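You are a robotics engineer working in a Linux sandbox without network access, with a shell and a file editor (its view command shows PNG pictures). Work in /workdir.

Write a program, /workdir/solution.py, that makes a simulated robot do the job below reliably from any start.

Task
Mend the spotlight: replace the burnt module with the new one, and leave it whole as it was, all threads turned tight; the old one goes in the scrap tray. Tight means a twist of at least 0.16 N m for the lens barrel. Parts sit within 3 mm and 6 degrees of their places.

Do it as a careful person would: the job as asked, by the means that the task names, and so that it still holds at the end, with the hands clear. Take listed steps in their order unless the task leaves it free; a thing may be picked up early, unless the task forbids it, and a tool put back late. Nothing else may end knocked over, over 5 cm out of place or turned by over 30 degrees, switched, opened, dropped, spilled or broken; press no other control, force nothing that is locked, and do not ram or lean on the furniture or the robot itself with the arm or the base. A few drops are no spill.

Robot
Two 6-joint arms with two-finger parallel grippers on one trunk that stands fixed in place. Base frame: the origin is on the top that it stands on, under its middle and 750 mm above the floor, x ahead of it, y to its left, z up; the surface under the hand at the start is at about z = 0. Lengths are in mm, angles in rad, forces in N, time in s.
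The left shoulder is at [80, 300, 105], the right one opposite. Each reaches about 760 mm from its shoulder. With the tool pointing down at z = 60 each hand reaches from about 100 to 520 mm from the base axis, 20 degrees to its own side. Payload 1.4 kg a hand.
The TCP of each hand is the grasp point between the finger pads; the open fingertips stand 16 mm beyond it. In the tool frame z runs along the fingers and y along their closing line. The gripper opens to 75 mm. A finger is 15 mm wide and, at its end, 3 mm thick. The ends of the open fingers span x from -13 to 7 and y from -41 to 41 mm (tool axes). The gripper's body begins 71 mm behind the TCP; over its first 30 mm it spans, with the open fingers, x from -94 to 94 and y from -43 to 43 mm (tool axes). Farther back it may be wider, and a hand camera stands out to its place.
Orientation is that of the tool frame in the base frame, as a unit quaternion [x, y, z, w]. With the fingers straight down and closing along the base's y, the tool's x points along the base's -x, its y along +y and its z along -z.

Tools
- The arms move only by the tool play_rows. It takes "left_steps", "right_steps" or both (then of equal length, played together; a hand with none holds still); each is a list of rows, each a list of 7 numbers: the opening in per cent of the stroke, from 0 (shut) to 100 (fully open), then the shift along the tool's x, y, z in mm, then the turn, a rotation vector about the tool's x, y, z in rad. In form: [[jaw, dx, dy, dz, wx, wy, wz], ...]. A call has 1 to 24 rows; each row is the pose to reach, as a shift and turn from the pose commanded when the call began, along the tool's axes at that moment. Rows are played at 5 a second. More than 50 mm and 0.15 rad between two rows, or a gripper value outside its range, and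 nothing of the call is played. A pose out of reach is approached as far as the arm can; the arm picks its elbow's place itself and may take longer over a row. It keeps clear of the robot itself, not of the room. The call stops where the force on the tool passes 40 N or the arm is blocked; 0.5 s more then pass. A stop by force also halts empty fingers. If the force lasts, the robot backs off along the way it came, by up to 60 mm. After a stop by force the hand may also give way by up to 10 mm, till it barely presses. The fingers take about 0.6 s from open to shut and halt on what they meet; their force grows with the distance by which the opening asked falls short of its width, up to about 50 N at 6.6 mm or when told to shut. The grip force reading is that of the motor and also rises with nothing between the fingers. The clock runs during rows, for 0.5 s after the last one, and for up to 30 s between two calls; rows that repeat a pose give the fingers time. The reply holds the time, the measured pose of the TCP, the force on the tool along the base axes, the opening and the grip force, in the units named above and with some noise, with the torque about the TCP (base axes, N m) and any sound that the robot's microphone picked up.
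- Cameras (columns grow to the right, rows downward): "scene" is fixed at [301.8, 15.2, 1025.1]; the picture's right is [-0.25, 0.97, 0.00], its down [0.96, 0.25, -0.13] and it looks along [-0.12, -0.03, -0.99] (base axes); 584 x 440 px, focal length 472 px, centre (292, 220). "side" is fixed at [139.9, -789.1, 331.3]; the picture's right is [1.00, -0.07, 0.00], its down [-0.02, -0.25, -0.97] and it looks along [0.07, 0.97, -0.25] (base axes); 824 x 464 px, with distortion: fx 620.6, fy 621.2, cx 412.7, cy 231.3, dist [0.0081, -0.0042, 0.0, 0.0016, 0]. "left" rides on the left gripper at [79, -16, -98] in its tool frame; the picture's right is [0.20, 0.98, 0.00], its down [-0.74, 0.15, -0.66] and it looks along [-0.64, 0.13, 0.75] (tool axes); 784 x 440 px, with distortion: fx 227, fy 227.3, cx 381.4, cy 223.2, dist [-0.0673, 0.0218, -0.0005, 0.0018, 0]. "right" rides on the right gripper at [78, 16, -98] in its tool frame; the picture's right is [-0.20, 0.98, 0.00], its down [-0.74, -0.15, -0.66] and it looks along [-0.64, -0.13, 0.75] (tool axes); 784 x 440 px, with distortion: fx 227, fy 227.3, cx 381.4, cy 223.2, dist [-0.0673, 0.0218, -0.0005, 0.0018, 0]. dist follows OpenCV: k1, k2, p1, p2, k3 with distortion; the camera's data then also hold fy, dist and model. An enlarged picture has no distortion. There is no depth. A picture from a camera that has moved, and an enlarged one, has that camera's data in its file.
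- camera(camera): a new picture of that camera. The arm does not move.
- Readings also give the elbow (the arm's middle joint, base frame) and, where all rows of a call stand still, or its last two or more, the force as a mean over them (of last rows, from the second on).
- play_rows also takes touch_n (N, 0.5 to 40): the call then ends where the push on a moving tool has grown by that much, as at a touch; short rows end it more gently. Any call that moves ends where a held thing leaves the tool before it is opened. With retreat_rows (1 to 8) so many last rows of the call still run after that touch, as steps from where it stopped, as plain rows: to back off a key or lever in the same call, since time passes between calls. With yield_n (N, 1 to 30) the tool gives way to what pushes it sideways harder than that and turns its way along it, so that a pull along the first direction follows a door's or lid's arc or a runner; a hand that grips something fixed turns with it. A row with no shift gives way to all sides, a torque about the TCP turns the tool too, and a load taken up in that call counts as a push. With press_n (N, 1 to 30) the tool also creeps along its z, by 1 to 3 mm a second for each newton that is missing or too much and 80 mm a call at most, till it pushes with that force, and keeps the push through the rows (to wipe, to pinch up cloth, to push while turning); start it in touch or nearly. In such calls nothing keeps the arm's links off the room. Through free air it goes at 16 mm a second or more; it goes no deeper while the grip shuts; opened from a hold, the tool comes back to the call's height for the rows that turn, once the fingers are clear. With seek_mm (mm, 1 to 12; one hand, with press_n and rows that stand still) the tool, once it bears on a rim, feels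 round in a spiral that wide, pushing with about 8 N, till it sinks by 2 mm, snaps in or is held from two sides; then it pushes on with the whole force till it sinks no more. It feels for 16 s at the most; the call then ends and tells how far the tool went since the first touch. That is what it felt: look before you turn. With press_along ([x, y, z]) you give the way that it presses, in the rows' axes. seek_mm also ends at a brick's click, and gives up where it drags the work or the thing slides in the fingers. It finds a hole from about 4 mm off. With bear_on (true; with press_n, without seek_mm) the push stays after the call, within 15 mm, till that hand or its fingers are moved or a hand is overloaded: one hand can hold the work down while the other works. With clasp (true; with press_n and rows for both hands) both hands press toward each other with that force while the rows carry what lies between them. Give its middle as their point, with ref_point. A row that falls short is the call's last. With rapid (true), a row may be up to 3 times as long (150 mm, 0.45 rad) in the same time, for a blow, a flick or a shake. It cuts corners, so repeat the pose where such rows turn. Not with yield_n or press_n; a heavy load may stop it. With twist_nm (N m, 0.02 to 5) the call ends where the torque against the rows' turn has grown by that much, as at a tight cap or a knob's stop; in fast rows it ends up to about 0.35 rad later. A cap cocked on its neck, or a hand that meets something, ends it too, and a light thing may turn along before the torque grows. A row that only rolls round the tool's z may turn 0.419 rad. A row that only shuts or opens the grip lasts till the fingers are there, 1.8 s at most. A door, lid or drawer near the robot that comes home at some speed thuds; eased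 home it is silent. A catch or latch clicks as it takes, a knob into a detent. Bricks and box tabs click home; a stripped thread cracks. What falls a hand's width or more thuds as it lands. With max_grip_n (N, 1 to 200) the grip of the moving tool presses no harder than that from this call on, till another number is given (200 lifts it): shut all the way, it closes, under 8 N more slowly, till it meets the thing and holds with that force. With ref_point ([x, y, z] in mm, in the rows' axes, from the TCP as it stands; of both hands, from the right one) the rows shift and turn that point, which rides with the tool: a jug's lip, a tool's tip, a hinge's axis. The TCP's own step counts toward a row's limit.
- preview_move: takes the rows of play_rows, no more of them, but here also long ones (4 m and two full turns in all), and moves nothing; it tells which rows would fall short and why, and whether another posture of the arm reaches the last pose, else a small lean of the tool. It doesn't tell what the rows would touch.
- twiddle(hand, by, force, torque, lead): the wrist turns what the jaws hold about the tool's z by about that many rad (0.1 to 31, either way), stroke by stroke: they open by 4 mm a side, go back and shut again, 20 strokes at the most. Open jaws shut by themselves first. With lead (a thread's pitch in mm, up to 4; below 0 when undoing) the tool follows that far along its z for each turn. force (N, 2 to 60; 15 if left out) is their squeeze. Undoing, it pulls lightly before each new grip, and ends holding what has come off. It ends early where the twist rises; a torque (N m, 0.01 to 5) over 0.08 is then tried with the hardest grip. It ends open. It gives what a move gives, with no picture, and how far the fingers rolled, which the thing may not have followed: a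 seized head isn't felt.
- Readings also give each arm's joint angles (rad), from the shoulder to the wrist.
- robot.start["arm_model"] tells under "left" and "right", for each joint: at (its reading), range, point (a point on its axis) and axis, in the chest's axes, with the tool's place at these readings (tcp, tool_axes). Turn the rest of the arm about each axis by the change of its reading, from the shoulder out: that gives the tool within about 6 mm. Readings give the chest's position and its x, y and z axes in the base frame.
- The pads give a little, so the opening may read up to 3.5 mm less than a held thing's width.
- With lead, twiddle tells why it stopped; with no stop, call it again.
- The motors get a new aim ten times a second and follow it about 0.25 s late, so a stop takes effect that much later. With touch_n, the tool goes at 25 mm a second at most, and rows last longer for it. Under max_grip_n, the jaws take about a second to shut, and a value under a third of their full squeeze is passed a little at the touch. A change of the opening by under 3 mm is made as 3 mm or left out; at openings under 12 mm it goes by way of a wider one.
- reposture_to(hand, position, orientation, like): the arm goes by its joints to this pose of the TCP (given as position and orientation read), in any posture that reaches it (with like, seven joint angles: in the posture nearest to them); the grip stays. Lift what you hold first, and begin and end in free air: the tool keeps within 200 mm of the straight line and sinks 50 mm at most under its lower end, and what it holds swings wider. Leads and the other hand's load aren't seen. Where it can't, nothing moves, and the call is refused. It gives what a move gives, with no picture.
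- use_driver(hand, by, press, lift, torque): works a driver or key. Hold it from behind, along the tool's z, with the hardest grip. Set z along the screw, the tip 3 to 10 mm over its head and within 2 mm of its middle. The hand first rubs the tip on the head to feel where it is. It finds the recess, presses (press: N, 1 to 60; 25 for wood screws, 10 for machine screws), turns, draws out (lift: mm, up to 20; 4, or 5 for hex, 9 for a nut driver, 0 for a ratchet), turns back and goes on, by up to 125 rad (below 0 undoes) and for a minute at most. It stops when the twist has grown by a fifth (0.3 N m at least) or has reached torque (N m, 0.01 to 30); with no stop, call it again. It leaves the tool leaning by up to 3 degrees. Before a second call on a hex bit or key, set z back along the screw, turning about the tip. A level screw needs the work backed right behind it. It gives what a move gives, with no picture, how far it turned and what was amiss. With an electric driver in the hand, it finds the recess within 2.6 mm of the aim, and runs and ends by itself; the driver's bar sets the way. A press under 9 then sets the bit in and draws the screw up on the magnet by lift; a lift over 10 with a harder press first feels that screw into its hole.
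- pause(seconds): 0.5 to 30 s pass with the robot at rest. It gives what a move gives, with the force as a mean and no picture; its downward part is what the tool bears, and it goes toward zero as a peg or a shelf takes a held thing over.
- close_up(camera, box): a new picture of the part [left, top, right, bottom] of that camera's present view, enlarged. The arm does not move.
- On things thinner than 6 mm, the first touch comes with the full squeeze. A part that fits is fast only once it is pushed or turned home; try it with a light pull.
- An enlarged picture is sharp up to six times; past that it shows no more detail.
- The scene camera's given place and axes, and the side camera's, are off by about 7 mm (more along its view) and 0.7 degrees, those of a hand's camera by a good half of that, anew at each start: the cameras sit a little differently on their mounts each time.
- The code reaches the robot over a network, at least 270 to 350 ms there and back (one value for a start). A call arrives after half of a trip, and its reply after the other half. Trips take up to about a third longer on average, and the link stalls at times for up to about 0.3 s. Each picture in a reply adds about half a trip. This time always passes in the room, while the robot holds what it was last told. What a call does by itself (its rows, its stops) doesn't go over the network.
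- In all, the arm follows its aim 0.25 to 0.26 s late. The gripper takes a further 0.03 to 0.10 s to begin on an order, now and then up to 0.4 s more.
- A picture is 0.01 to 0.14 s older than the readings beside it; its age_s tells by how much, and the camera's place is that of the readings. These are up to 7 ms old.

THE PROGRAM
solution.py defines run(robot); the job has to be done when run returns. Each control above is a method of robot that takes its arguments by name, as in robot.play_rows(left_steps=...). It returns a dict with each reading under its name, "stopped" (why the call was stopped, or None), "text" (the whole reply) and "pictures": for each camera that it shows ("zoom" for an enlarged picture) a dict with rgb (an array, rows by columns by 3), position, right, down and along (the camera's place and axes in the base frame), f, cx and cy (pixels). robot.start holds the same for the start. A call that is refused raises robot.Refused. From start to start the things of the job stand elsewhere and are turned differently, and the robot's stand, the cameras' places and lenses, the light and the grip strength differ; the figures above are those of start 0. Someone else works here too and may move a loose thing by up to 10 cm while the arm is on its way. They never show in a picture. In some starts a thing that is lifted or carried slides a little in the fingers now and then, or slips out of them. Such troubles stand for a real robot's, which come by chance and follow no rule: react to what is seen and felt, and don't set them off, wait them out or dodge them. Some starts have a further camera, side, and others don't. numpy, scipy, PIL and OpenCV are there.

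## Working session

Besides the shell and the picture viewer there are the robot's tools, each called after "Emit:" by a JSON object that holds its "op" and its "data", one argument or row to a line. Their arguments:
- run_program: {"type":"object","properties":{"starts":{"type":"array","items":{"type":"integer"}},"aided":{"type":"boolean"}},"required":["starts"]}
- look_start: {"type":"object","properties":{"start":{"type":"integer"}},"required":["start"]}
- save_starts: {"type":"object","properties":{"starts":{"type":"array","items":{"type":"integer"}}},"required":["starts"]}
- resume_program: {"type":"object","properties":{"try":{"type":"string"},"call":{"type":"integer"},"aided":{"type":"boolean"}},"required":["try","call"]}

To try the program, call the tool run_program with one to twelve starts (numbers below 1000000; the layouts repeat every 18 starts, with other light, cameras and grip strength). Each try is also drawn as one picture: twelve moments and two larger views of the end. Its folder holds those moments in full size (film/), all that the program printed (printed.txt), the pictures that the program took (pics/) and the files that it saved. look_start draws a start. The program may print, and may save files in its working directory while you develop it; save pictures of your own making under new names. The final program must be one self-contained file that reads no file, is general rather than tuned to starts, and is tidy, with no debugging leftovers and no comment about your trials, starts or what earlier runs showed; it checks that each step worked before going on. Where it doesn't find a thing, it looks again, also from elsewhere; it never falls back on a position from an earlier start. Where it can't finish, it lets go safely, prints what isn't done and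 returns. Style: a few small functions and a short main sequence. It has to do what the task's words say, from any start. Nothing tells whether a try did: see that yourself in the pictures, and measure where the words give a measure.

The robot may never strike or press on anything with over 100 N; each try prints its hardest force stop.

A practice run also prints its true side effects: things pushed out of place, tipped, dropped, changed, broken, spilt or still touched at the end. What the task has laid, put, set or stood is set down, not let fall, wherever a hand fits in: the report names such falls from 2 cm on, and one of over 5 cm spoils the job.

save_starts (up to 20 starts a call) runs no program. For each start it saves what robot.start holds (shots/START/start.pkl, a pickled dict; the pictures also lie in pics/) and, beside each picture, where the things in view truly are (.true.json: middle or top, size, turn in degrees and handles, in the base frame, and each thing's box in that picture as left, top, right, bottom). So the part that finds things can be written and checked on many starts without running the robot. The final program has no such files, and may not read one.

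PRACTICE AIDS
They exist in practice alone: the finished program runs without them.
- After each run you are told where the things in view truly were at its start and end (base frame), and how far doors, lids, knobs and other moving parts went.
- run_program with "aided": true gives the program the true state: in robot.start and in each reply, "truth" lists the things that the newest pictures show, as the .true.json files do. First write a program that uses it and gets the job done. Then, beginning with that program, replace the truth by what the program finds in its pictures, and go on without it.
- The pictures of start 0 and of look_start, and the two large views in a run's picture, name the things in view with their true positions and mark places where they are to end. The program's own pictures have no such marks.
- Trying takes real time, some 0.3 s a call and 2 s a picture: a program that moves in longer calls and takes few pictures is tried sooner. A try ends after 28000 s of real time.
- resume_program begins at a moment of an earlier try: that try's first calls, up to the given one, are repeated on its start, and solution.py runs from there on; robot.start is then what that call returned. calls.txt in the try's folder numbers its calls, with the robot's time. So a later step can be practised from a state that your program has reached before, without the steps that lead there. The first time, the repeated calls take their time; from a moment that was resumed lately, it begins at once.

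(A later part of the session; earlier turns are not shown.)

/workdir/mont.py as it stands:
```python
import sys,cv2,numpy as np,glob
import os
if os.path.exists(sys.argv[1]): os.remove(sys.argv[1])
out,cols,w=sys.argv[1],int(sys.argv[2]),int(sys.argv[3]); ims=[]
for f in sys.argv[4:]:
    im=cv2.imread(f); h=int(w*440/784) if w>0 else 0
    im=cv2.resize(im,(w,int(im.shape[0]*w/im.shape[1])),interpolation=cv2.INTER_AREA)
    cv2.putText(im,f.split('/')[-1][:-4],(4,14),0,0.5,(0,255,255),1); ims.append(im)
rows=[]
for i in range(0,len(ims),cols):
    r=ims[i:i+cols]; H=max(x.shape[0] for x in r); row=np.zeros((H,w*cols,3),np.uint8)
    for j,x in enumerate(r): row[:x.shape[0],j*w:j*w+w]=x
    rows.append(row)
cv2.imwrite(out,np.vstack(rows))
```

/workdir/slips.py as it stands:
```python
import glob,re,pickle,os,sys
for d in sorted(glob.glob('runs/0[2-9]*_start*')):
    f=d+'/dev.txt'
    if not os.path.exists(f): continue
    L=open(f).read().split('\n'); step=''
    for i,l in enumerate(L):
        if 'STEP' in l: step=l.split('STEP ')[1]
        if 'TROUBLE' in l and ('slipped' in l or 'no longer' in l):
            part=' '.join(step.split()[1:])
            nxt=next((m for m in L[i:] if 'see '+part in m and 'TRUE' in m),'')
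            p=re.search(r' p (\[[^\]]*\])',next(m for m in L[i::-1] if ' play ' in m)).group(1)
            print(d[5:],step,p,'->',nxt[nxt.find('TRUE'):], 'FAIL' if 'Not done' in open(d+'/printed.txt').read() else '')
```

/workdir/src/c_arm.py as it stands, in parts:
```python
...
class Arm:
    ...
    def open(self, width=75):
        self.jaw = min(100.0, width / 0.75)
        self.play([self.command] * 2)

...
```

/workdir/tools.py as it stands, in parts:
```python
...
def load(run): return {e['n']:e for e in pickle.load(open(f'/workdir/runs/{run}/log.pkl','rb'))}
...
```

Emit:
{"op": "run_program", "data": {
  "starts": [164,165,166,167,168,169,170,171,172,173,174,175],
  "aided": true
}}

```text
start 164: the program ran to its end; ended at 688 s after 339 calls; force stops 0; side effects: none; picture: runs/039_start164/film.png
truly, at the start (base frame, mm): spotlight body middle [363.0, -54.0, 41.0], turned -63.0 degrees; new module middle [355.0, -259.0, 9.0], turned -86.0 degrees; reflector cup middle [363.0, -54.0, 96.0], turned -63.0 degrees; lens barrel middle [363.0, -54.0, 91.0], turned -63.0 degrees; burnt module middle [363.0, -54.0, 83.0], turned -63.0 degrees; scrap top [305.0, 140.0, 4.0], turned -87.0 degrees; scrap tray middle [305.0, 140.0, 14.0], turned -87.0 degrees; leaflet middle [612.0, -120.0, 133.0], turned -93.0 degrees; blue tote middle [675.0, -550.0, 50.0], turned -91.0 degrees
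truly, at the end (base frame, mm): spotlight body middle [363.0, -54.0, 41.0], turned -63.0 degrees; new module middle [362.0, -54.0, 83.0], turned -63.0 degrees; reflector cup middle [362.0, -54.0, 96.0], turned -62.0 degrees; lens barrel middle [363.0, -54.0, 91.0], turned -107.0 degrees; burnt module middle [307.0, 141.0, 13.0], turned -47.0 degrees; scrap top [305.0, 140.0, 4.0], turned -87.0 degrees; scrap tray middle [305.0, 140.0, 14.0], turned -87.0 degrees

start 165: the program ran to its end; ended at 749 s after 380 calls; force stops 0; side effects: none; picture: runs/039_start165/film.png
truly, at the start (base frame, mm): spotlight body middle [207.0, -152.0, 41.0], turned -27.0 degrees; new module middle [221.0, 116.0, 9.0], turned -40.0 degrees; reflector cup middle [206.0, -152.0, 96.0], turned -27.0 degrees; lens barrel middle [207.0, -152.0, 91.0], turned -27.0 degrees; burnt module middle [207.0, -152.0, 83.0], turned -27.0 degrees; scrap top [205.0, 240.0, 4.0], turned -87.0 degrees; scrap tray middle [205.0, 240.0, 14.0], turned -87.0 degrees; blue tote middle [575.0, -450.0, 50.0], turned -91.0 degrees; leaflet middle [569.0, -62.0, 133.0], turned -93.0 degrees
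truly, at the end (base frame, mm): spotlight body middle [206.0, -152.0, 41.0], turned -27.0 degrees; new module middle [206.0, -152.0, 83.0], turned -27.0 degrees; reflector cup middle [206.0, -152.0, 96.0], turned -29.0 degrees; lens barrel middle [206.0, -152.0, 91.0], turned -33.0 degrees; burnt module middle [206.0, 241.0, 13.0], turned 112.0 degrees; scrap top [205.0, 240.0, 4.0], turned -87.0 degrees; scrap tray middle [205.0, 240.0, 14.0], turned -87.0 degrees; blue tote middle [575.0, -450.0, 50.0], turned -91.0 degrees

start 166: the program ran to its end; ended at 639 s after 307 calls; force stops 0; side effects: none; picture: runs/039_start166/film.png
truly, at the start (base frame, mm): spotlight body middle [274.0, -203.0, 41.0], turned -104.0 degrees; new module middle [316.0, 16.0, 9.0], turned 176.0 degrees; reflector cup middle [274.0, -203.0, 96.0], turned -104.0 degrees; lens barrel middle [274.0, -203.0, 91.0], turned -104.0 degrees; burnt module middle [274.0, -203.0, 83.0], turned -104.0 degrees; scrap top [255.0, 190.0, 4.0], turned -87.0 degrees; scrap tray middle [255.0, 190.0, 14.0], turned -87.0 degrees; blue tote middle [625.0, -500.0, 50.0], turned -91.0 degrees; leaflet middle [642.0, 0.0, 133.0], turned -85.0 degrees
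truly, at the end (base frame, mm): spotlight body middle [274.0, -203.0, 41.0], turned -104.0 degrees; new module middle [274.0, -203.0, 83.0], turned 76.0 degrees; reflector cup middle [274.0, -204.0, 96.0], turned -109.0 degrees; lens barrel middle [274.0, -203.0, 91.0], turned -148.0 degrees; burnt module middle [260.0, 203.0, 13.0], turned -43.0 degrees; scrap top [255.0, 190.0, 4.0], turned -87.0 degrees; scrap tray middle [255.0, 190.0, 14.0], turned -87.0 degrees; blue tote middle [625.0, -500.0, 50.0], turned -91.0 degrees
Setback: the part slipped from the right hand

start 167: the program ran to its end; ended at 1158 s after 455 calls; force stops 0; side effects: none; picture: runs/039_start167/film.png
truly, at the start (base frame, mm): spotlight body middle [157.0, 0.0, 41.0], turned -137.0 degrees; new module middle [286.0, -195.0, 9.0], turned -151.0 degrees; reflector cup middle [157.0, 0.0, 96.0], turned -137.0 degrees; lens barrel middle [157.0, 0.0, 91.0], turned -137.0 degrees; burnt module middle [157.0, 0.0, 83.0], turned -137.0 degrees; scrap top [255.0, 240.0, 4.0], turned -87.0 degrees; scrap tray middle [255.0, 240.0, 14.0], turned -87.0 degrees; leaflet middle [546.0, 127.0, 133.0], turned -106.0 degrees; blue tote middle [625.0, -450.0, 50.0], turned -91.0 degrees
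truly, at the end (base frame, mm): spotlight body middle [157.0, 0.0, 41.0], turned -137.0 degrees; new module middle [157.0, 0.0, 83.0], turned -137.0 degrees; reflector cup middle [457.0, 261.0, 11.0], turned -154.0 degrees; lens barrel middle [303.0, 73.0, 29.0], turned -75.0 degrees; burnt module middle [253.0, 240.0, 13.0], turned -25.0 degrees; scrap top [255.0, 240.0, 4.0], turned -87.0 degrees; scrap tray middle [255.0, 240.0, 14.0], turned -87.0 degrees; blue tote middle [625.0, -450.0, 50.0], turned -91.0 degrees
Setback: the part slipped from the right hand
Setback: the part slipped from the left hand
Setback: the reflector cup is not to be found
Setback: the reflector cup is not to be found
Setback: the reflector cup is not to be found
Setback: the reflector cup is not to be found
Setback: the reflector cup is not to be found
Setback: the reflector cup is not to be found
Setback: the reflector cup is not to be found
Not done: put_on reflector cup, screw_on lens barrel, scrap burnt module

start 168: the program ran to its end; ended at 763 s after 399 calls; force stops 0; side effects: none; picture: runs/039_start168/film.png
truly, at the start (base frame, mm): spotlight body middle [264.0, -79.0, 41.0], turned -87.0 degrees; new module middle [294.0, -197.0, 9.0], turned -170.0 degrees; reflector cup middle [264.0, -79.0, 96.0], turned -87.0 degrees; lens barrel middle [264.0, -79.0, 91.0], turned -87.0 degrees; burnt module middle [264.0, -79.0, 83.0], turned -87.0 degrees; scrap top [255.0, 140.0, 4.0], turned -87.0 degrees; scrap tray middle [255.0, 140.0, 14.0], turned -87.0 degrees; leaflet middle [565.0, 14.0, 133.0], turned -104.0 degrees; blue tote middle [625.0, -550.0, 50.0], turned -91.0 degrees
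truly, at the end (base frame, mm): spotlight body middle [259.0, -85.0, 41.0], turned -79.0 degrees; new module middle [259.0, -85.0, 83.0], turned 101.0 degrees; reflector cup middle [260.0, -85.0, 96.0], turned -75.0 degrees; lens barrel middle [259.0, -85.0, 91.0], turned -48.0 degrees; burnt module middle [257.0, 138.0, 13.0], turned -60.0 degrees; scrap top [255.0, 140.0, 4.0], turned -87.0 degrees; scrap tray middle [255.0, 140.0, 14.0], turned -87.0 degrees; blue tote middle [625.0, -550.0, 50.0], turned -91.0 degrees
Setback: the part slipped from the right hand
Setback: the part slipped from the right hand

start 169: the program ran to its end; ended at 667 s after 328 calls; force stops 0; side effects: none; picture: runs/039_start169/film.png
truly, at the start (base frame, mm): spotlight body middle [364.0, -111.0, 41.0], turned -63.0 degrees; new module middle [239.0, -255.0, 9.0], turned -54.0 degrees; reflector cup middle [364.0, -111.0, 96.0], turned -63.0 degrees; lens barrel middle [364.0, -111.0, 91.0], turned -63.0 degrees; burnt module middle [364.0, -111.0, 83.0], turned -63.0 degrees; scrap top [305.0, 140.0, 4.0], turned -87.0 degrees; scrap tray middle [305.0, 140.0, 14.0], turned -87.0 degrees; leaflet middle [607.0, -154.0, 133.0], turned -95.0 degrees; blue tote middle [675.0, -550.0, 50.0], turned -91.0 degrees
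truly, at the end (base frame, mm): spotlight body middle [364.0, -111.0, 41.0], turned -63.0 degrees; new module middle [365.0, -111.0, 83.0], turned -63.0 degrees; reflector cup middle [364.0, -111.0, 96.0], turned -79.0 degrees; lens barrel middle [364.0, -111.0, 91.0], turned -104.0 degrees; burnt module middle [310.0, 150.0, 13.0], turned -33.0 degrees; scrap top [305.0, 140.0, 4.0], turned -87.0 degrees; scrap tray middle [305.0, 140.0, 14.0], turned -87.0 degrees; blue tote middle [675.0, -550.0, 50.0], turned -91.0 degrees
Setback: the part slipped from the right hand

start 170: the program ran to its end; ended at 759 s after 391 calls; force stops 0; side effects: none; picture: runs/039_start170/film.png
truly, at the start (base frame, mm): spotlight body middle [295.0, -54.0, 41.0], turned -84.0 degrees; new module middle [283.0, -182.0, 9.0], turned 130.0 degrees; reflector cup middle [295.0, -54.0, 96.0], turned -84.0 degrees; lens barrel middle [295.0, -54.0, 91.0], turned -84.0 degrees; burnt module middle [295.0, -54.0, 83.0], turned -84.0 degrees; scrap top [305.0, 190.0, 4.0], turned -87.0 degrees; scrap tray middle [305.0, 190.0, 14.0], turned -87.0 degrees; leaflet middle [543.0, -75.0, 133.0], turned -91.0 degrees; blue tote middle [675.0, -500.0, 50.0], turned -91.0 degrees
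truly, at the end (base frame, mm): spotlight body middle [295.0, -54.0, 41.0], turned -84.0 degrees; new module middle [296.0, -54.0, 83.0], turned 96.0 degrees; reflector cup middle [296.0, -54.0, 96.0], turned -89.0 degrees; lens barrel middle [295.0, -54.0, 91.0], turned -90.0 degrees; burnt module middle [305.0, 194.0, 13.0], turned -53.0 degrees; scrap top [305.0, 190.0, 4.0], turned -87.0 degrees; scrap tray middle [305.0, 190.0, 14.0], turned -87.0 degrees; blue tote middle [675.0, -500.0, 50.0], turned -91.0 degrees

start 171: the program ran to its end; ended at 644 s after 309 calls; force stops 0; side effects: none; picture: runs/039_start171/film.png
truly, at the start (base frame, mm): spotlight body middle [181.0, -90.0, 41.0], turned -67.0 degrees; new module middle [369.0, -83.0, 9.0], turned 133.0 degrees; reflector cup middle [181.0, -90.0, 96.0], turned -67.0 degrees; lens barrel middle [181.0, -90.0, 91.0], turned -67.0 degrees; burnt module middle [181.0, -90.0, 83.0], turned -67.0 degrees; scrap top [305.0, 190.0, 4.0], turned -87.0 degrees; scrap tray middle [305.0, 190.0, 14.0], turned -87.0 degrees; leaflet middle [607.0, 60.0, 133.0], turned -107.0 degrees; blue tote middle [675.0, -500.0, 50.0], turned -91.0 degrees
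truly, at the end (base frame, mm): spotlight body middle [182.0, -90.0, 41.0], turned -67.0 degrees; new module middle [181.0, -90.0, 83.0], turned 113.0 degrees; reflector cup middle [181.0, -90.0, 96.0], turned -56.0 degrees; lens barrel middle [182.0, -90.0, 91.0], turned -51.0 degrees; burnt module middle [305.0, 192.0, 13.0], turned -19.0 degrees; scrap top [305.0, 190.0, 4.0], turned -87.0 degrees; scrap tray middle [305.0, 190.0, 14.0], turned -87.0 degrees; blue tote middle [675.0, -500.0, 50.0], turned -91.0 degrees

start 172: the program ran to its end; ended at 717 s after 337 calls; force stops 0; side effects: none; picture: runs/039_start172/film.png
truly, at the start (base frame, mm): spotlight body middle [339.0, -89.0, 41.0], turned -59.0 degrees; new module middle [405.0, -239.0, 9.0], turned -118.0 degrees; reflector cup middle [339.0, -89.0, 96.0], turned -59.0 degrees; lens barrel middle [339.0, -89.0, 91.0], turned -59.0 degrees; burnt module middle [339.0, -89.0, 83.0], turned -59.0 degrees; scrap top [305.0, 190.0, 4.0], turned -87.0 degrees; scrap tray middle [305.0, 190.0, 14.0], turned -87.0 degrees; leaflet middle [594.0, -67.0, 133.0], turned -99.0 degrees; blue tote middle [675.0, -500.0, 50.0], turned -91.0 degrees
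truly, at the end (base frame, mm): spotlight body middle [338.0, -89.0, 41.0], turned -59.0 degrees; new module middle [339.0, -88.0, 83.0], turned 121.0 degrees; reflector cup middle [339.0, -88.0, 96.0], turned -32.0 degrees; lens barrel middle [338.0, -89.0, 91.0], turned -106.0 degrees; burnt module middle [309.0, 191.0, 13.0], turned -28.0 degrees; scrap top [305.0, 190.0, 4.0], turned -87.0 degrees; scrap tray middle [305.0, 190.0, 14.0], turned -87.0 degrees; blue tote middle [675.0, -500.0, 50.0], turned -91.0 degrees
Setback: the reflector cup is not where it should be

start 173: the program ran to its end; ended at 741 s after 275 calls; force stops 0; side effects: none; picture: runs/039_start173/film.png
truly, at the start (base frame, mm): spotlight body middle [214.0, 9.0, 41.0], turned -105.0 degrees; new module middle [383.0, -103.0, 9.0], turned -104.0 degrees; reflector cup middle [214.0, 9.0, 96.0], turned -105.0 degrees; lens barrel middle [214.0, 9.0, 91.0], turned -105.0 degrees; burnt module middle [214.0, 9.0, 83.0], turned -105.0 degrees; scrap top [305.0, 190.0, 4.0], turned -87.0 degrees; scrap tray middle [305.0, 190.0, 14.0], turned -87.0 degrees; leaflet middle [602.0, 56.0, 133.0], turned -99.0 degrees; blue tote middle [675.0, -500.0, 50.0], turned -91.0 degrees
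truly, at the end (base frame, mm): spotlight body middle [214.0, 9.0, 41.0], turned -105.0 degrees; new module middle [383.0, -103.0, 9.0], turned -104.0 degrees; reflector cup middle [213.0, 10.0, 96.0], turned -105.0 degrees; lens barrel middle [286.0, 155.0, 31.0], turned 13.0 degrees; burnt module middle [214.0, 10.0, 83.0], turned -105.0 degrees; scrap top [305.0, 190.0, 4.0], turned -87.0 degrees; scrap tray middle [305.0, 190.0, 14.0], turned -87.0 degrees; blue tote middle [675.0, -500.0, 50.0], turned -91.0 degrees
Setback: the lens barrel is not where it should be
Setback: the lens barrel is not where it should be
Setback: the part slipped from the left hand
Setback: the fingers did not close on the lens barrel
Setback: the lens barrel is not in sight
Setback: the fingers did not close on the lens barrel
Setback: the lens barrel is not in sight
Setback: the lens barrel is not where it should be
Setback: the lens barrel is not where it should be
Setback: the fingers did not close on the lens barrel
Setback: the lens barrel is not in sight
Setback: the lens barrel is not where it should be
Not done: take_off reflector cup, scrap burnt module, put_on new module, put_on reflector cup, screw_on lens barrel, scrap burnt module

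start 174: the program ran to its end; ended at 693 s after 342 calls; force stops 0; side effects: none; picture: runs/039_start174/film.png
truly, at the start (base frame, mm): spotlight body middle [294.0, 62.0, 41.0], turned -14.0 degrees; new module middle [216.0, -159.0, 9.0], turned 75.0 degrees; reflector cup middle [294.0, 62.0, 96.0], turned -14.0 degrees; lens barrel middle [294.0, 62.0, 91.0], turned -14.0 degrees; burnt module middle [294.0, 62.0, 83.0], turned -14.0 degrees; scrap top [255.0, 290.0, 4.0], turned -87.0 degrees; scrap tray middle [255.0, 290.0, 14.0], turned -87.0 degrees; blue tote middle [625.0, -400.0, 50.0], turned -91.0 degrees; leaflet middle [626.0, -7.0, 133.0], turned -83.0 degrees
truly, at the end (base frame, mm): spotlight body middle [294.0, 62.0, 41.0], turned -14.0 degrees; new module middle [295.0, 62.0, 83.0], turned 166.0 degrees; reflector cup middle [295.0, 63.0, 96.0], turned -52.0 degrees; lens barrel middle [294.0, 62.0, 91.0], turned -58.0 degrees; burnt module middle [255.0, 285.0, 13.0], turned 117.0 degrees; scrap top [255.0, 290.0, 4.0], turned -87.0 degrees; scrap tray middle [255.0, 290.0, 14.0], turned -87.0 degrees; blue tote middle [625.0, -400.0, 50.0], turned -91.0 degrees

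start 175: the program ran to its end; ended at 640 s after 304 calls; force stops 0; side effects: none; picture: runs/039_start175/film.png
truly, at the start (base frame, mm): spotlight body middle [303.0, -106.0, 41.0], turned -71.0 degrees; new module middle [451.0, -112.0, 9.0], turned -143.0 degrees; reflector cup middle [303.0, -106.0, 96.0], turned -71.0 degrees; lens barrel middle [303.0, -106.0, 91.0], turned -71.0 degrees; burnt module middle [303.0, -106.0, 83.0], turned -71.0 degrees; scrap top [305.0, 90.0, 4.0], turned -87.0 degrees; scrap tray middle [305.0, 90.0, 14.0], turned -87.0 degrees; leaflet middle [640.0, -152.0, 133.0], turned -94.0 degrees; blue tote middle [675.0, -600.0, 50.0], turned -91.0 degrees
truly, at the end (base frame, mm): spotlight body middle [303.0, -106.0, 41.0], turned -71.0 degrees; new module middle [302.0, -107.0, 83.0], turned 109.0 degrees; reflector cup middle [302.0, -107.0, 96.0], turned -84.0 degrees; lens barrel middle [303.0, -106.0, 91.0], turned -107.0 degrees; burnt module middle [305.0, 85.0, 13.0], turned -52.0 degrees; scrap top [305.0, 90.0, 4.0], turned -87.0 degrees; scrap tray middle [305.0, 90.0, 14.0], turned -87.0 degrees; blue tote middle [675.0, -600.0, 50.0], turned -91.0 degrees
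```

```bash
cd /workdir && cat tr.sh; grep -n -E "TROUBLE|STEP" runs/039_start173/dev.txt; ./tr.sh 039_start173 1 25 30 | cut -c1-230
```

```text
#!/bin/bash
# tr.sh RUN_startS K before after
f=/workdir/runs/$1/dev.txt; n=$(grep -n 'TROUBLE' $f | sed -n "${2:-1}p" | cut -d: -f1); sed -n "$((n-${3:-12})),$((n+${4:-3}))p" $f | cut -c1-${5:-190}
1:[0 0s] STEP take_off lens barrel
99:[21 170s] TROUBLE the lens barrel is not where it should be
103:[23 182s] TROUBLE the lens barrel is not where it should be
105:[23 193s] TROUBLE the part slipped from the left hand
138:[32 270s] TROUBLE the fingers did not close on the lens barrel
152:[34 301s] STEP take_off reflector cup
163:[36 322s] TROUBLE the lens barrel is not in sight
194:[45 394s] TROUBLE the fingers did not close on the lens barrel
208:[47 425s] TROUBLE the lens barrel is not in sight
236:[56 484s] TROUBLE the lens barrel is not where it should be
266:[65 552s] TROUBLE the lens barrel is not where it should be
301:[74 636s] TROUBLE the fingers did not close on the lens barrel
315:[76 668s] TROUBLE the lens barrel is not in sight
343:[85 727s] TROUBLE the lens barrel is not where it should be
[15 135s] see lens barrel 0.83 [-0.  -0.   0.6] [-0.1  0.  -0. ] at [ 0.1  0.  67. ] [-0.1 -0.  -0. ] TRUE [214.0, 9.0] yaw 49.0 tilt 0 z 67.0
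[15 137s]    play l 2  p [201.1   8.6 104. ] lag [-1.2 -0.9  0.1] [0.3 0.4 0.3] F [0.2, 1.1, -0.9] Mz 0.02 open 74.8
[15 142s]    play l 17  p [201.5  10.8 103.8] lag [ 1.5 -0.5  0.5] [ 0.1  0.4 -0.4] F [-0.8, 1.6, -0.9] Mz 0.0 open 74.8
[15 144s]    play l 2 {'max_grip_n': 25} p [204.7   9.4 103.9] lag [-1.7  0.9  0.3] [ 0.4  1.  -0.1] F [0.6, 0.4, 0.1] Mz -0.05 open 54.0
[15 148s]    play l 18  p [202.    8.2 105. ] lag [-2.5 -0.4  0. ] [0.3 0.6 0.9] F [1.0, -1.1, 0.2] Mz 0.01 open 53.7
[16 148s] fix 0.91 [-0.  -0.1  0.1] [ 0.1 -0.1 -0. ]
[16 148s] see lens barrel 0.83 [ 0.  -0.   0.6] [-0. -0. -0.] at [ 0.1 -0.  67.6] [-0.2 -0.1 -0. ] TRUE [214.0, 9.0] yaw 158.0 tilt 0 z 68.0
[16 150s]    play l 2  p [202.    8.4 105.4] lag [-2.5 -0.7  8.7] [-0.2  0.5  0.2] F [2.1, 2.4, -6.0] Mz -0.05 open 53.7
[17 150s] fix 0.91 [ 0.  -0.4 -0.2] [-0.1  0.1  0.1]
[17 150s] see lens barrel 0.85 [0.  0.1 0. ] [ 0.2 -0.   0. ] at [ 0.2  0.1 67.6] [ 0.  -0.1  0. ] TRUE [214.0, 9.0] yaw 158.0 tilt 0 z 68.0
[17 152s]    play l 2  p [202.    7.6 105. ] lag [-2.5 -0.3 -0.1] [-0.   0.5  0.2] F [-0.1, 0.6, 0.8] Mz 0.0 open 53.7
[17 153s]    play l 2  p [201.5   7.7 104.9] lag [-2.  -0.4  0. ] [-0.   0.3  0.2] F [0.0, 0.2, -0.2] Mz 0.0 open 74.8
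[17 158s]    play l 17  p [201.4  12.  104.7] lag [ 1.6 -1.7  0.3] [-0.1  0.1 -0.3] F [-1.6, 0.9, -0.4] Mz 0.02 open 74.8
[17 160s]    play l 2 {'max_grip_n': 25} p [205.1   9.4 104.8] lag [-2.1  0.9 -0. ] [ 0.6  0.9 -0.3] F [-0.6, -0.5, 0.0] Mz 0.06 open 54.0
[17 164s]    play l 18  p [201.3   7.8 105.9] lag [-1.7  0.  -0.2] [0.6 0.6 0.1] F [0.7, 1.9, -0.4] Mz 0.0 open 53.7
[18 164s] fix 0.91 [-0.2  0.6  0.2] [0. 0. 0.]
[18 164s] see lens barrel 0.86 [-0.4  0.   0.6] [-0.5  0.2 -0. ] at [-0.2  0.1 68.3] [-0.5  0.1  0. ] TRUE [214.0, 10.0] yaw -92.0 tilt 0 z 68.0
[18 166s]    play l 2  p [199.6  10.9 113.4] lag [-0.2 -2.6  1.7] [-0.2  0.2  0.2] F [0.3, 0.8, -1.1] Mz -0.01 open 53.7
[19 166s] fix 0.93 [-0.4  0.2 -0. ] [-0. -0.  0.]
[19 166s] see lens barrel 0.79 [-2.1  3.2  7.2] [0.8 0.4 1.1] at [-2.3  3.3 75.4] [0.4 0.4 1.2] TRUE [212.0, 12.0] yaw -92.0 tilt 1 z 75.0
[19 170s]    play l 10  p [198.6  13.1 186.3] lag [ 0.6 -2.2  2.1] [-0.2 -0.3  0.1] F [-0.4, 1.7, -1.2] Mz -0.01 open 53.2
[20 170s] fix 0.87 [-2.  -0.5  0. ] [-0.  -0.2  0. ]
[20 170s] see lens barrel 0.00 [0. 0. 0.] [ 0. -0.  0.] at [ -5.    4.9 148.5] [0.5 0.7 1. ] TRUE [211.0, 12.0] yaw -100.0 tilt 4 z 116.0
[21 170s] fix 0.88 [ 0.1 -0.   0.1] [-0.1  0.   0. ]
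[21 170s] see lens barrel 0.00 [-0. -0.  0.] [-0.  0. -0.] at [ -4.9   4.9 148.6] [0.5 0.7 1. ] TRUE [211.0, 12.0] yaw -100.0 tilt 4 z 116.0
[21 170s] TROUBLE the lens barrel is not where it should be
[21 182s]    play l 22  p [356.9   4.9  76.4] lag [ 2.6 -0.3  9.2] [-1.1 -0.9 -0.3] F [1.2, -1.5, -0.6] Mz -0.01 open 52.9
[22 182s] see lens barrel 0.24 [-0.9  0.  -2.7] [ 0.1  1.8 -0.2]  TRUE [371.0, 3.0] yaw -145.0 tilt 1 z 6.0
[23 182s] see lens barrel 0.00 [ 0. -0. -0.] [ 0. -0.  0.]  TRUE [371.0, 3.0] yaw -145.0 tilt 1 z 6.0
[23 182s] TROUBLE the lens barrel is not where it should be
[23 193s]    play l 24  p [315.4 262.5 187. ] lag [-60.9 211.1 -14.6] [-2.7  8.8 48.6] F [-1.4, -0.5, -2.7] Mz 0.02 open 33.5 heard: thud stopped in row 15 (left hand): the held thing left t
[23 193s] TROUBLE the part slipped from the left hand
[23 196s]    play l 2  p [315.4 262.2 187.1] lag [ 0.   0.3 -0.1] [-0.1  0.   0.1] F [0.2, -0.4, 0.6] Mz -0.01 open 15.9
[23 200s]    play l 15  p [257.4 467.5 159.9] lag [ 1.1  0.  -0.4] [-0.5  0.   0.6] F [-0.5, 0.2, -0.2] Mz -0.02 open 15.9
[23 200s] find body 0.8435594 [204.  10.]
[23 200s] find tray 56.0 [296.48 180.96   0.  ]
[23 200s] find new module 1.9101938 [ 368. -108.    0.] [190.91 182.93 153.73] next 0.4251935
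[23 200s] find lens barrel 0.89117354 [268. 152.   0.] [45.65 45.14 46.46] next 0.5868705
[23 203s]    play l 2  p [267.8 472.5 163.9] lag [ 0.8 -0.1 -0.9] [-0.3 -0.1  0.6] F [0.1, 0.1, -0.1] Mz -0.02 open 74.5
[23 209s]    play l 24  p [201.7  10.9 160.5] lag [-0.8 -0.7  1.1] [ 0.3 -0.1 -0.4] F [-0.1, 1.3, -1.6] Mz 0.02 open 74.5
[24 209s] fix 0.96 [-11.5   9.1  -6. ] [1.4 2.5 1.6]
[25 209s] fix 0.95 [-0.  -0.1  0.1] [ 0.   0.  -0.1]
[25 209s] see lens barrel 0.27 [ 15.2  16.9 -40.1] [ 19.4  -6.4 -73.5] at [15.2 16.9 27.9] [ 19.4  -6.4 -73.5] TRUE [286.0, 155.0] yaw 13.0 tilt 90 z 0.0
[25 209s] newcomer 2.0 [234. 238.   0.]
[25 219s]    play l 2  p [189.6  19.2 155.2] lag [-0.2  0.1  0.5] [ 0.3  0.  -0.3] F [0.2, 1.2, -1.1] Mz -0.03 open 74.5
[25 221s]    play l 5  p [166.4  70.8 121.3] lag [-0.7  0.5 -2.1] [ 0.2 -0.3 -0.5] F [-0.3, -0.2, 0.5] Mz -0.02 open 74.5
[26 221s] see lens barrel 0.40 [ -3.9 -15.1  -3.2] [17.   6.8 56.4]  TRUE [286.0, 155.0] yaw 13.0 tilt 90 z 0.0
[26 230s]    play l 2  p [165.9  70.9 120.9] lag [-0.2  0.5 -1.7] [-0.  -0.3 -0.4] F [0.2, -0.9, -0.2] Mz 0.03 open 74.5
[26 234s]    play l 14  p [258.7  42.3 124.3] lag [ 2.5  1.9 -5.3] [0.7 0.  0.7] F [0.1, 0.3, 1.0] Mz 0.02 open 74.5
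[27 234s] see lens barrel 0.71 [-3.3  0.7 34.8] [ 29.   15.1 103.3]  TRUE [286.0, 155.0] yaw 13.0 tilt 90 z 0.0
[27 234s] plan lens barrel [(0.65, 'left', 350, 20), (0.4, 'left', 350, 30), (0.25, 'left', 372, 20)]
[27 243s]    play l 2  p [258.7  42.8 123.5] lag [ 2.5  1.4 -4.5] [ 0.4 -0.   0.6] F [-0.2, 0.1, 0.5] Mz 0.0 open 74.5
[27 245s]    play l 5  p [258.   45.5 152.9] lag [-0.4 -1.1  1. ] [ 0.3 -0.2  0.1] F [-1.5, 0.9, -1.4] Mz -0.03 open 74.5
[28 245s] see lens barrel 0.70 [ 5.2 16.7 15.8] [4.  3.2 5.6]  TRUE [286.0, 155.0] yaw 13.0 tilt 90 z 0.0
[28 248s]    play l 8  p [279.5  57.6 154.1] lag [ 2.6 -1.4 -0.8] [-0.  -0.1 -0.3] F [-1.4, 0.4, -0.6] Mz 0.01 open 74.5
[29 248s] see lens barrel 0.68 [ 45.1  -7.5 -22.5] [-0.7  1.7 -1.3]  TRUE [286.0, 155.0] yaw 13.0 tilt 90 z 0.0
```

```bash
cd /workdir && grep -n -E "TROUBLE|STEP" runs/039_start167/dev.txt; ./tr.sh 039_start167 2 12 70 | grep -v "  play" | cut -c1-230
```

```text
1:[0 0s] STEP take_off lens barrel
155:[31 236s] STEP take_off reflector cup
188:[39 279s] STEP scrap burnt module
228:[49 328s] STEP put_on new module
262:[57 382s] TROUBLE the part slipped from the right hand
344:[75 472s] STEP put_on reflector cup
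370:[80 510s] TROUBLE the part slipped from the left hand
402:[87 603s] TROUBLE the reflector cup is not to be found
433:[94 692s] TROUBLE the reflector cup is not to be found
464:[101 785s] TROUBLE the reflector cup is not to be found
495:[108 878s] TROUBLE the reflector cup is not to be found
526:[115 965s] TROUBLE the reflector cup is not to be found
557:[122 1059s] TROUBLE the reflector cup is not to be found
588:[129 1155s] TROUBLE the reflector cup is not to be found
[77 494s] see reflector cup 0.96 [ 0.9 -2.6 -0.1] [-0.1 -0.1 -1.3]  TRUE [411.0, 304.0] yaw -91.0 tilt 0 z 0.0
[78 496s] see reflector cup 0.96 [ 0.1 -0.1 -0. ] [ 0.2  0.1 -0. ]  TRUE [411.0, 304.0] yaw -91.0 tilt 0 z 0.0
[79 506s] see reflector cup 0.88 [ 0.1 -0.3  0.3] [-0.6 -1.  -0. ]  TRUE [408.0, 306.0] yaw -91.0 tilt 0 z 18.0
[80 506s] see reflector cup 0.88 [-0. -0.  0.] [-0. -0. -0.]  TRUE [408.0, 306.0] yaw -91.0 tilt 0 z 18.0
[80 506s] upturned 0.31793365
[80 510s] TROUBLE the part slipped from the left hand
[80 519s] find body 0.9471238 [174.   2.]
[80 519s] find tray 58.0 [275.56 241.63   0.  ]
[80 519s] find lens barrel 1.7328008 [324.  76.   0.] [83.65 87.74 87.18] next 0.62517005
[80 519s] find burnt module 1.6839094 [274. 244.   0.] [70.94 53.6  38.1 ] next 0.31973076
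[80 519s] find reflector cup 1.2392612 [482. 266.   0.] [86.86 89.81 88.67] next 0.43772912
[81 528s] fix 0.93 [  7.5 -12.5   1.9] [-1.7 -3.3  0.4]
[82 528s] fix 0.92 [ 0. -0.  0.] [ 0. -0. -0.]
[82 528s] see reflector cup 0.82 [  2.8  -4.4 -28.2] [-0.3 -0.2  0.1] at [ 2.8 -4.4 56.8] [-0.3 -0.2  0.1] TRUE [457.0, 261.0] yaw -154.0 tilt 180 z 0.0
[82 528s] newcomer 19.5752 [476. 256.   0.]
[83 534s] see reflector cup 0.46 [-17.1 -11.3  33.5] [11.6 -1.8 42.3]  TRUE [457.0, 261.0] yaw -154.0 tilt 180 z 0.0
[84 550s] see reflector cup 0.21 [26.  27.3 20. ] [ 11.3 -28.5 -35.3]  TRUE [457.0, 261.0] yaw -154.0 tilt 180 z 0.0
[85 566s] see reflector cup 0.28 [20.1 29.1 -8.9] [ 30.2 -19.1  53.2]  TRUE [457.0, 261.0] yaw -154.0 tilt 180 z 0.0
[86 593s] find reflector cup 0.55589265 [458. 216.   0.] [81.67 86.13 82.58] next 0.4072247
[87 603s] find reflector cup 0.97098476 [460. 260.   0.] [108.97 111.97 110.73] next 0.6811277
[87 603s] TROUBLE the reflector cup is not to be found
[87 606s] find body 0.9435968 [174.   2.]
[87 606s] find tray 58.0 [275.56 241.63   0.  ]
[87 606s] find lens barrel 1.7220165 [324.  76.   0.] [83.87 88.01 87.49] next 0.61340094
[87 606s] find burnt module 1.6785862 [274. 244.   0.] [70.85 53.67 37.6 ] next 0.32975298
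[87 606s] find reflector cup 1.2377152 [482. 266.   0.] [87.41 90.61 89.24] next 0.43794012
[88 616s] fix 0.90 [  7.2 -12.6   1.9] [-1.7 -3.2  0.2]
[89 616s] fix 0.93 [ 0. -0. -0.] [-0.1 -0.1  0. ]
[89 616s] see reflector cup 0.83 [  2.7  -4.2 -28.1] [-0.2 -0.   0.2] at [ 2.7 -4.2 56.9] [-0.2 -0.   0.2] TRUE [457.0, 261.0] yaw -154.0 tilt 180 z 0.0
[89 616s] newcomer 19.5752 [476. 256.   0.]
[90 622s] see reflector cup 0.51 [-17.3 -11.2  33.2] [11.6 -1.7 41.8]  TRUE [457.0, 261.0] yaw -154.0 tilt 180 z 0.0
[91 638s] see reflector cup 0.25 [-40.2 -11.7  -4. ] [ 43.6  15.2 123.8]  TRUE [457.0, 261.0] yaw -154.0 tilt 180 z 0.0
[92 654s] see reflector cup 0.29 [10.9 39.7  3.2] [ 34.8 -11.4  11. ]  TRUE [457.0, 261.0] yaw -154.0 tilt 180 z 0.0
[93 682s] find reflector cup 0.5182273 [458. 220.   0.] [79.24 83.8  80.85] next 0.4382763
[94 692s] find reflector cup 1.0072471 [460. 258.   0.] [110.27 114.08 112.67] next 0.66830796
[94 692s] TROUBLE the reflector cup is not to be found
[94 696s] find body 0.94566745 [174.   2.]
[94 696s] find tray 58.0 [275.53 242.02   0.  ]
[94 696s] find lens barrel 1.7341847 [324.  76.   0.] [83.82 87.68 87.32] next 0.62039745
[94 696s] find burnt module 1.6739115 [274. 244.   0.] [70.43 53.24 37.54] next 0.3262479
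[94 696s] find reflector cup 1.2366297 [482. 266.   0.] [87.44 90.78 89.17] next 0.4654476
```

```bash
cd /workdir && python3 slips.py | tail -70; ls runs/039_start167 | grep survey | head -20; python3 mont.py v/a.png 2 800 runs/039_start167/survey080.jpg runs/039_start173/p021.jpg runs/039_start173/p022.jpg runs/039_start173/survey023.jpg
```

```text
025_start108 take_off lens barrel [225.2  27.2 172.1] -> TRUE [235.0, 17.0] yaw -72.0 tilt 0 z 68.0 FAIL
025_start108 take_off reflector cup [350.7 173.3 134.4] -> TRUE [301.0, 78.0] yaw -57.0 tilt 0 z 0.0 FAIL
025_start112 take_off reflector cup [ 258.1 -463.6  160.9] -> TRUE [223.0, -445.0] yaw -172.0 tilt 0 z 0.0 
025_start8 take_off reflector cup [ 360.3 -290.4   72.8] -> TRUE [350.0, -276.0] yaw -131.0 tilt 0 z 0.0 
026_start108 put_on new module [ 221.1 -134.2  123.8] -> TRUE [226.0, -132.0] yaw -39.0 tilt 0 z 0.0 
026_start108 put_on reflector cup [378.5 298.9 132.9] -> TRUE [393.0, 345.0] yaw -14.0 tilt 0 z 0.0 
026_start119 take_off reflector cup [287.4 197.  134.7] -> TRUE [215.0, 122.0] yaw -27.0 tilt 180 z 0.0 FAIL
030_start125 take_off reflector cup [425.5 146.3  67.8] -> TRUE [437.0, 163.0] yaw -9.0 tilt 0 z 0.0 
030_start129 put_on reflector cup [ 282.2 -241.1  134.8] -> TRUE [331.0, -242.0] yaw -62.0 tilt 0 z 0.0 
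031_start126 put_on new module [ 228.1 -142.5  121.4] -> TRUE [231.0, -145.0] yaw -41.0 tilt 0 z 0.0 
031_start132 take_off reflector cup [ 303.9 -243.1  135.9] -> TRUE [271.0, -180.0] yaw 106.0 tilt 151 z -3.0 FAIL
031_start133 put_on reflector cup [260.7 -42.6 130.6] -> TRUE [233.0, -16.0] yaw -37.0 tilt 0 z 0.0 
031_start3 put_on reflector cup [253.3 -15.2 127.2] -> TRUE [261.0, -9.0] yaw -38.0 tilt 0 z 0.0 
032_start119 put_on reflector cup [307.4 309.5 134.3] -> TRUE [303.0, 360.0] yaw -14.0 tilt 0 z 0.0 
034_start132 put_on new module [ 295.9 -223.2   40.5] -> TRUE [295.0, -197.0] yaw -170.0 tilt 0 z 0.0 
035_start132 put_on reflector cup [396.2 107.6 132.6] -> TRUE [406.0, 167.0] yaw 87.0 tilt 0 z 0.0 
036_start143 take_off lens barrel [282.4  98.5 187.2] -> TRUE [286.0, 85.0] yaw -18.0 tilt 0 z 68.0 
036_start143 take_off lens barrel [327.5 107.4 118.5] -> TRUE [286.0, 88.0] yaw -34.0 tilt 0 z 68.0 
036_start143 screw_on lens barrel [183.2 -19.6 185.4] -> TRUE [188.0, -34.0] yaw -14.0 tilt 0 z 0.0 
037_start152 put_on reflector cup [296.7 -74.4 138.6] -> TRUE [288.0, -57.0] yaw -91.0 tilt 16 z 82.0 FAIL
037_start156 scrap burnt module [287.4 276.5 119.3] ->  
037_start156 put_on new module [ 216.4 -143.   117. ] -> TRUE [212.0, -147.0] yaw 75.0 tilt 0 z 0.0 
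037_start160 put_on new module [ 221.1 -141.7  120.2] -> TRUE [245.0, -175.0] yaw -151.0 tilt 0 z 0.0 
039_start166 take_off reflector cup [ 300.3 -370.4  119.9] -> TRUE [282.0, -365.0] yaw -162.0 tilt 0 z 0.0 
039_start167 put_on new module [ 217.  -111.1  118.4] -> TRUE [230.0, -133.0] yaw -145.0 tilt 0 z 0.0 FAIL
039_start167 put_on reflector cup [377.5 274.9 134.2] -> TRUE [457.0, 261.0] yaw -154.0 tilt 180 z 0.0 FAIL
039_start168 take_off lens barrel [259.5 -97.4 185. ] -> TRUE [264.0, -79.0] yaw -66.0 tilt 0 z 68.0 
039_start168 take_off lens barrel [255.2 -47.  120. ] -> TRUE [259.0, -85.0] yaw -100.0 tilt 0 z 68.0 
039_start169 take_off reflector cup [ 242.1 -123.4  136.2] -> TRUE [290.0, -179.0] yaw -86.0 tilt 0 z 0.0 
039_start173 take_off lens barrel [315.4 262.5 187. ] -> TRUE [286.0, 155.0] yaw 13.0 tilt 90 z 0.0 FAIL
survey000.jpg
survey031.jpg
survey039.jpg
survey049.jpg
survey057.jpg
survey058.jpg
survey075.jpg
survey080.jpg
survey087.jpg
survey094.jpg
survey101.jpg
survey108.jpg
survey115.jpg
survey122.jpg
```

View /workdir/v/a.png

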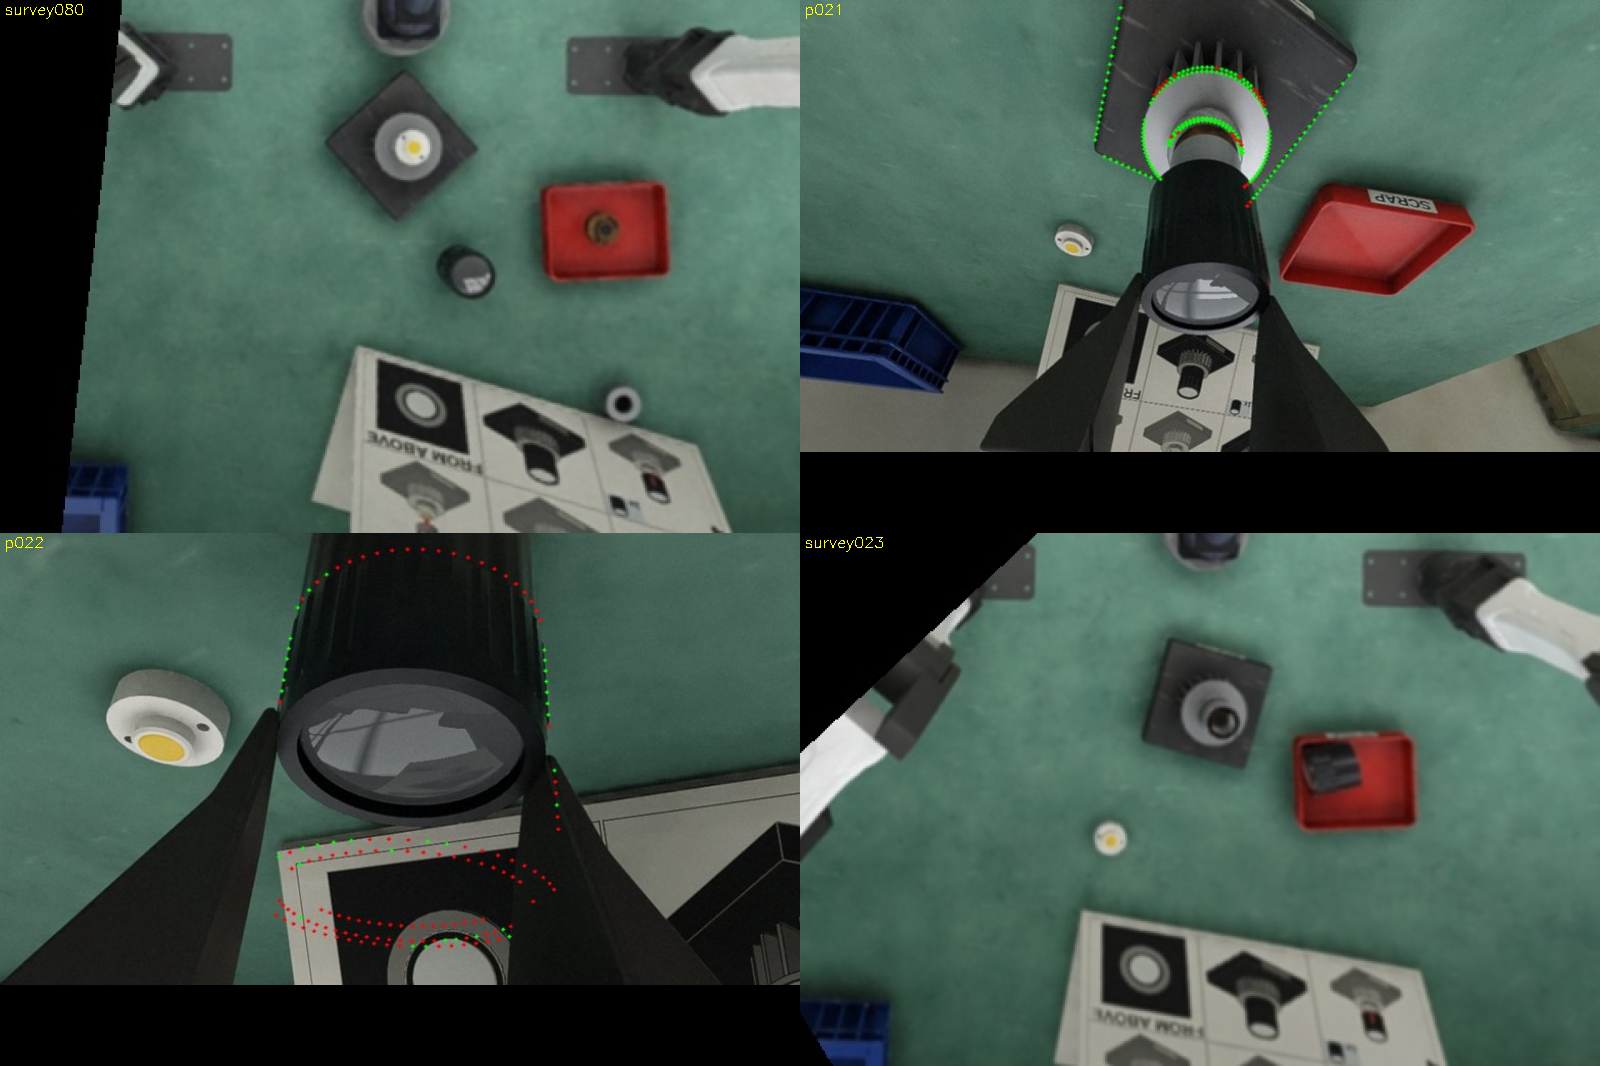

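```bash
cd /workdir && python3 - <<'E'
import json,glob
for f in sorted(glob.glob('shots/*/pics/*scene*.true.json'))[:3]:
    for t in json.load(open(f)) if isinstance(json.load(open(f)),list) else json.load(open(f)).get('things',[]):
        if t['name'] in('leaflet','blue tote'): print(f,t)
E
ls shots | head -50 | tr '\n' ' '; ls runs/039_start167/film; python3 mont.py v/a.png 2 800 runs/039_start167/p086.jpg runs/039_start167/p087.jpg $(ls runs/039_start167/film/* | tail -2)
```

```text
shots/0/pics/000_scene.true.json {'name': 'blue tote', 'centre': [625.0, -400.0, 50.0], 'size': [260.0, 180.0, 100.0], 'yaw': -91.0, 'tilt': 0, 'foot_top_z': [0.0, 100.0], 'box': [0, 321, 131, 440]}
shots/0/pics/000_scene.true.json {'name': 'leaflet', 'centre': [570.0, 91.0, 133.0], 'size': [420.0, 193.0, 265.0], 'yaw': -76.0, 'tilt': 0, 'foot_top_z': [0.0, 265.0], 'box': [171, 363, 416, 440]}
shots/1/pics/000_scene.true.json {'name': 'leaflet', 'centre': [430.0, -43.0, 133.0], 'size': [420.0, 193.0, 265.0], 'yaw': -77.0, 'tilt': 0, 'foot_top_z': [0.0, 265.0], 'box': [276, 35, 522, 238]}
shots/1/pics/000_scene.true.json {'name': 'blue tote', 'centre': [575.0, -550.0, 50.0], 'size': [260.0, 180.0, 100.0], 'yaw': -91.0, 'tilt': 0, 'foot_top_z': [0.0, 100.0], 'box': [530, 196, 584, 319]}
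shots/10/pics/000_scene.true.json {'name': 'leaflet', 'centre': [594.0, -67.0, 133.0], 'size': [420.0, 193.0, 265.0], 'yaw': -99.0, 'tilt': 0, 'foot_top_z': [0.0, 265.0], 'box': [298, 0, 584, 252]}
shots/10/pics/000_scene.true.json {'name': 'blue tote', 'centre': [675.0, -500.0, 50.0], 'size': [260.0, 180.0, 100.0], 'yaw': -91.0, 'tilt': 0, 'foot_top_z': [0.0, 100.0]}
0 1 10 11 12 13 14 15 16 17 18 19 2 20 21 22 23 24 25 26 27 28 29 3 30 31 32 33 34 35 36 37 38 39 4 40 41 42 43 44 45 46 47 48 49 5 50 51 52 53 00_0s.png
01_40s.png
02_82s.png
03_118s.png
04_171s.png
05_265s.png
06_372s.png
07_582s.png
08_687s.png
09_820s.png
10_1017s.png
11_1158s.png
```

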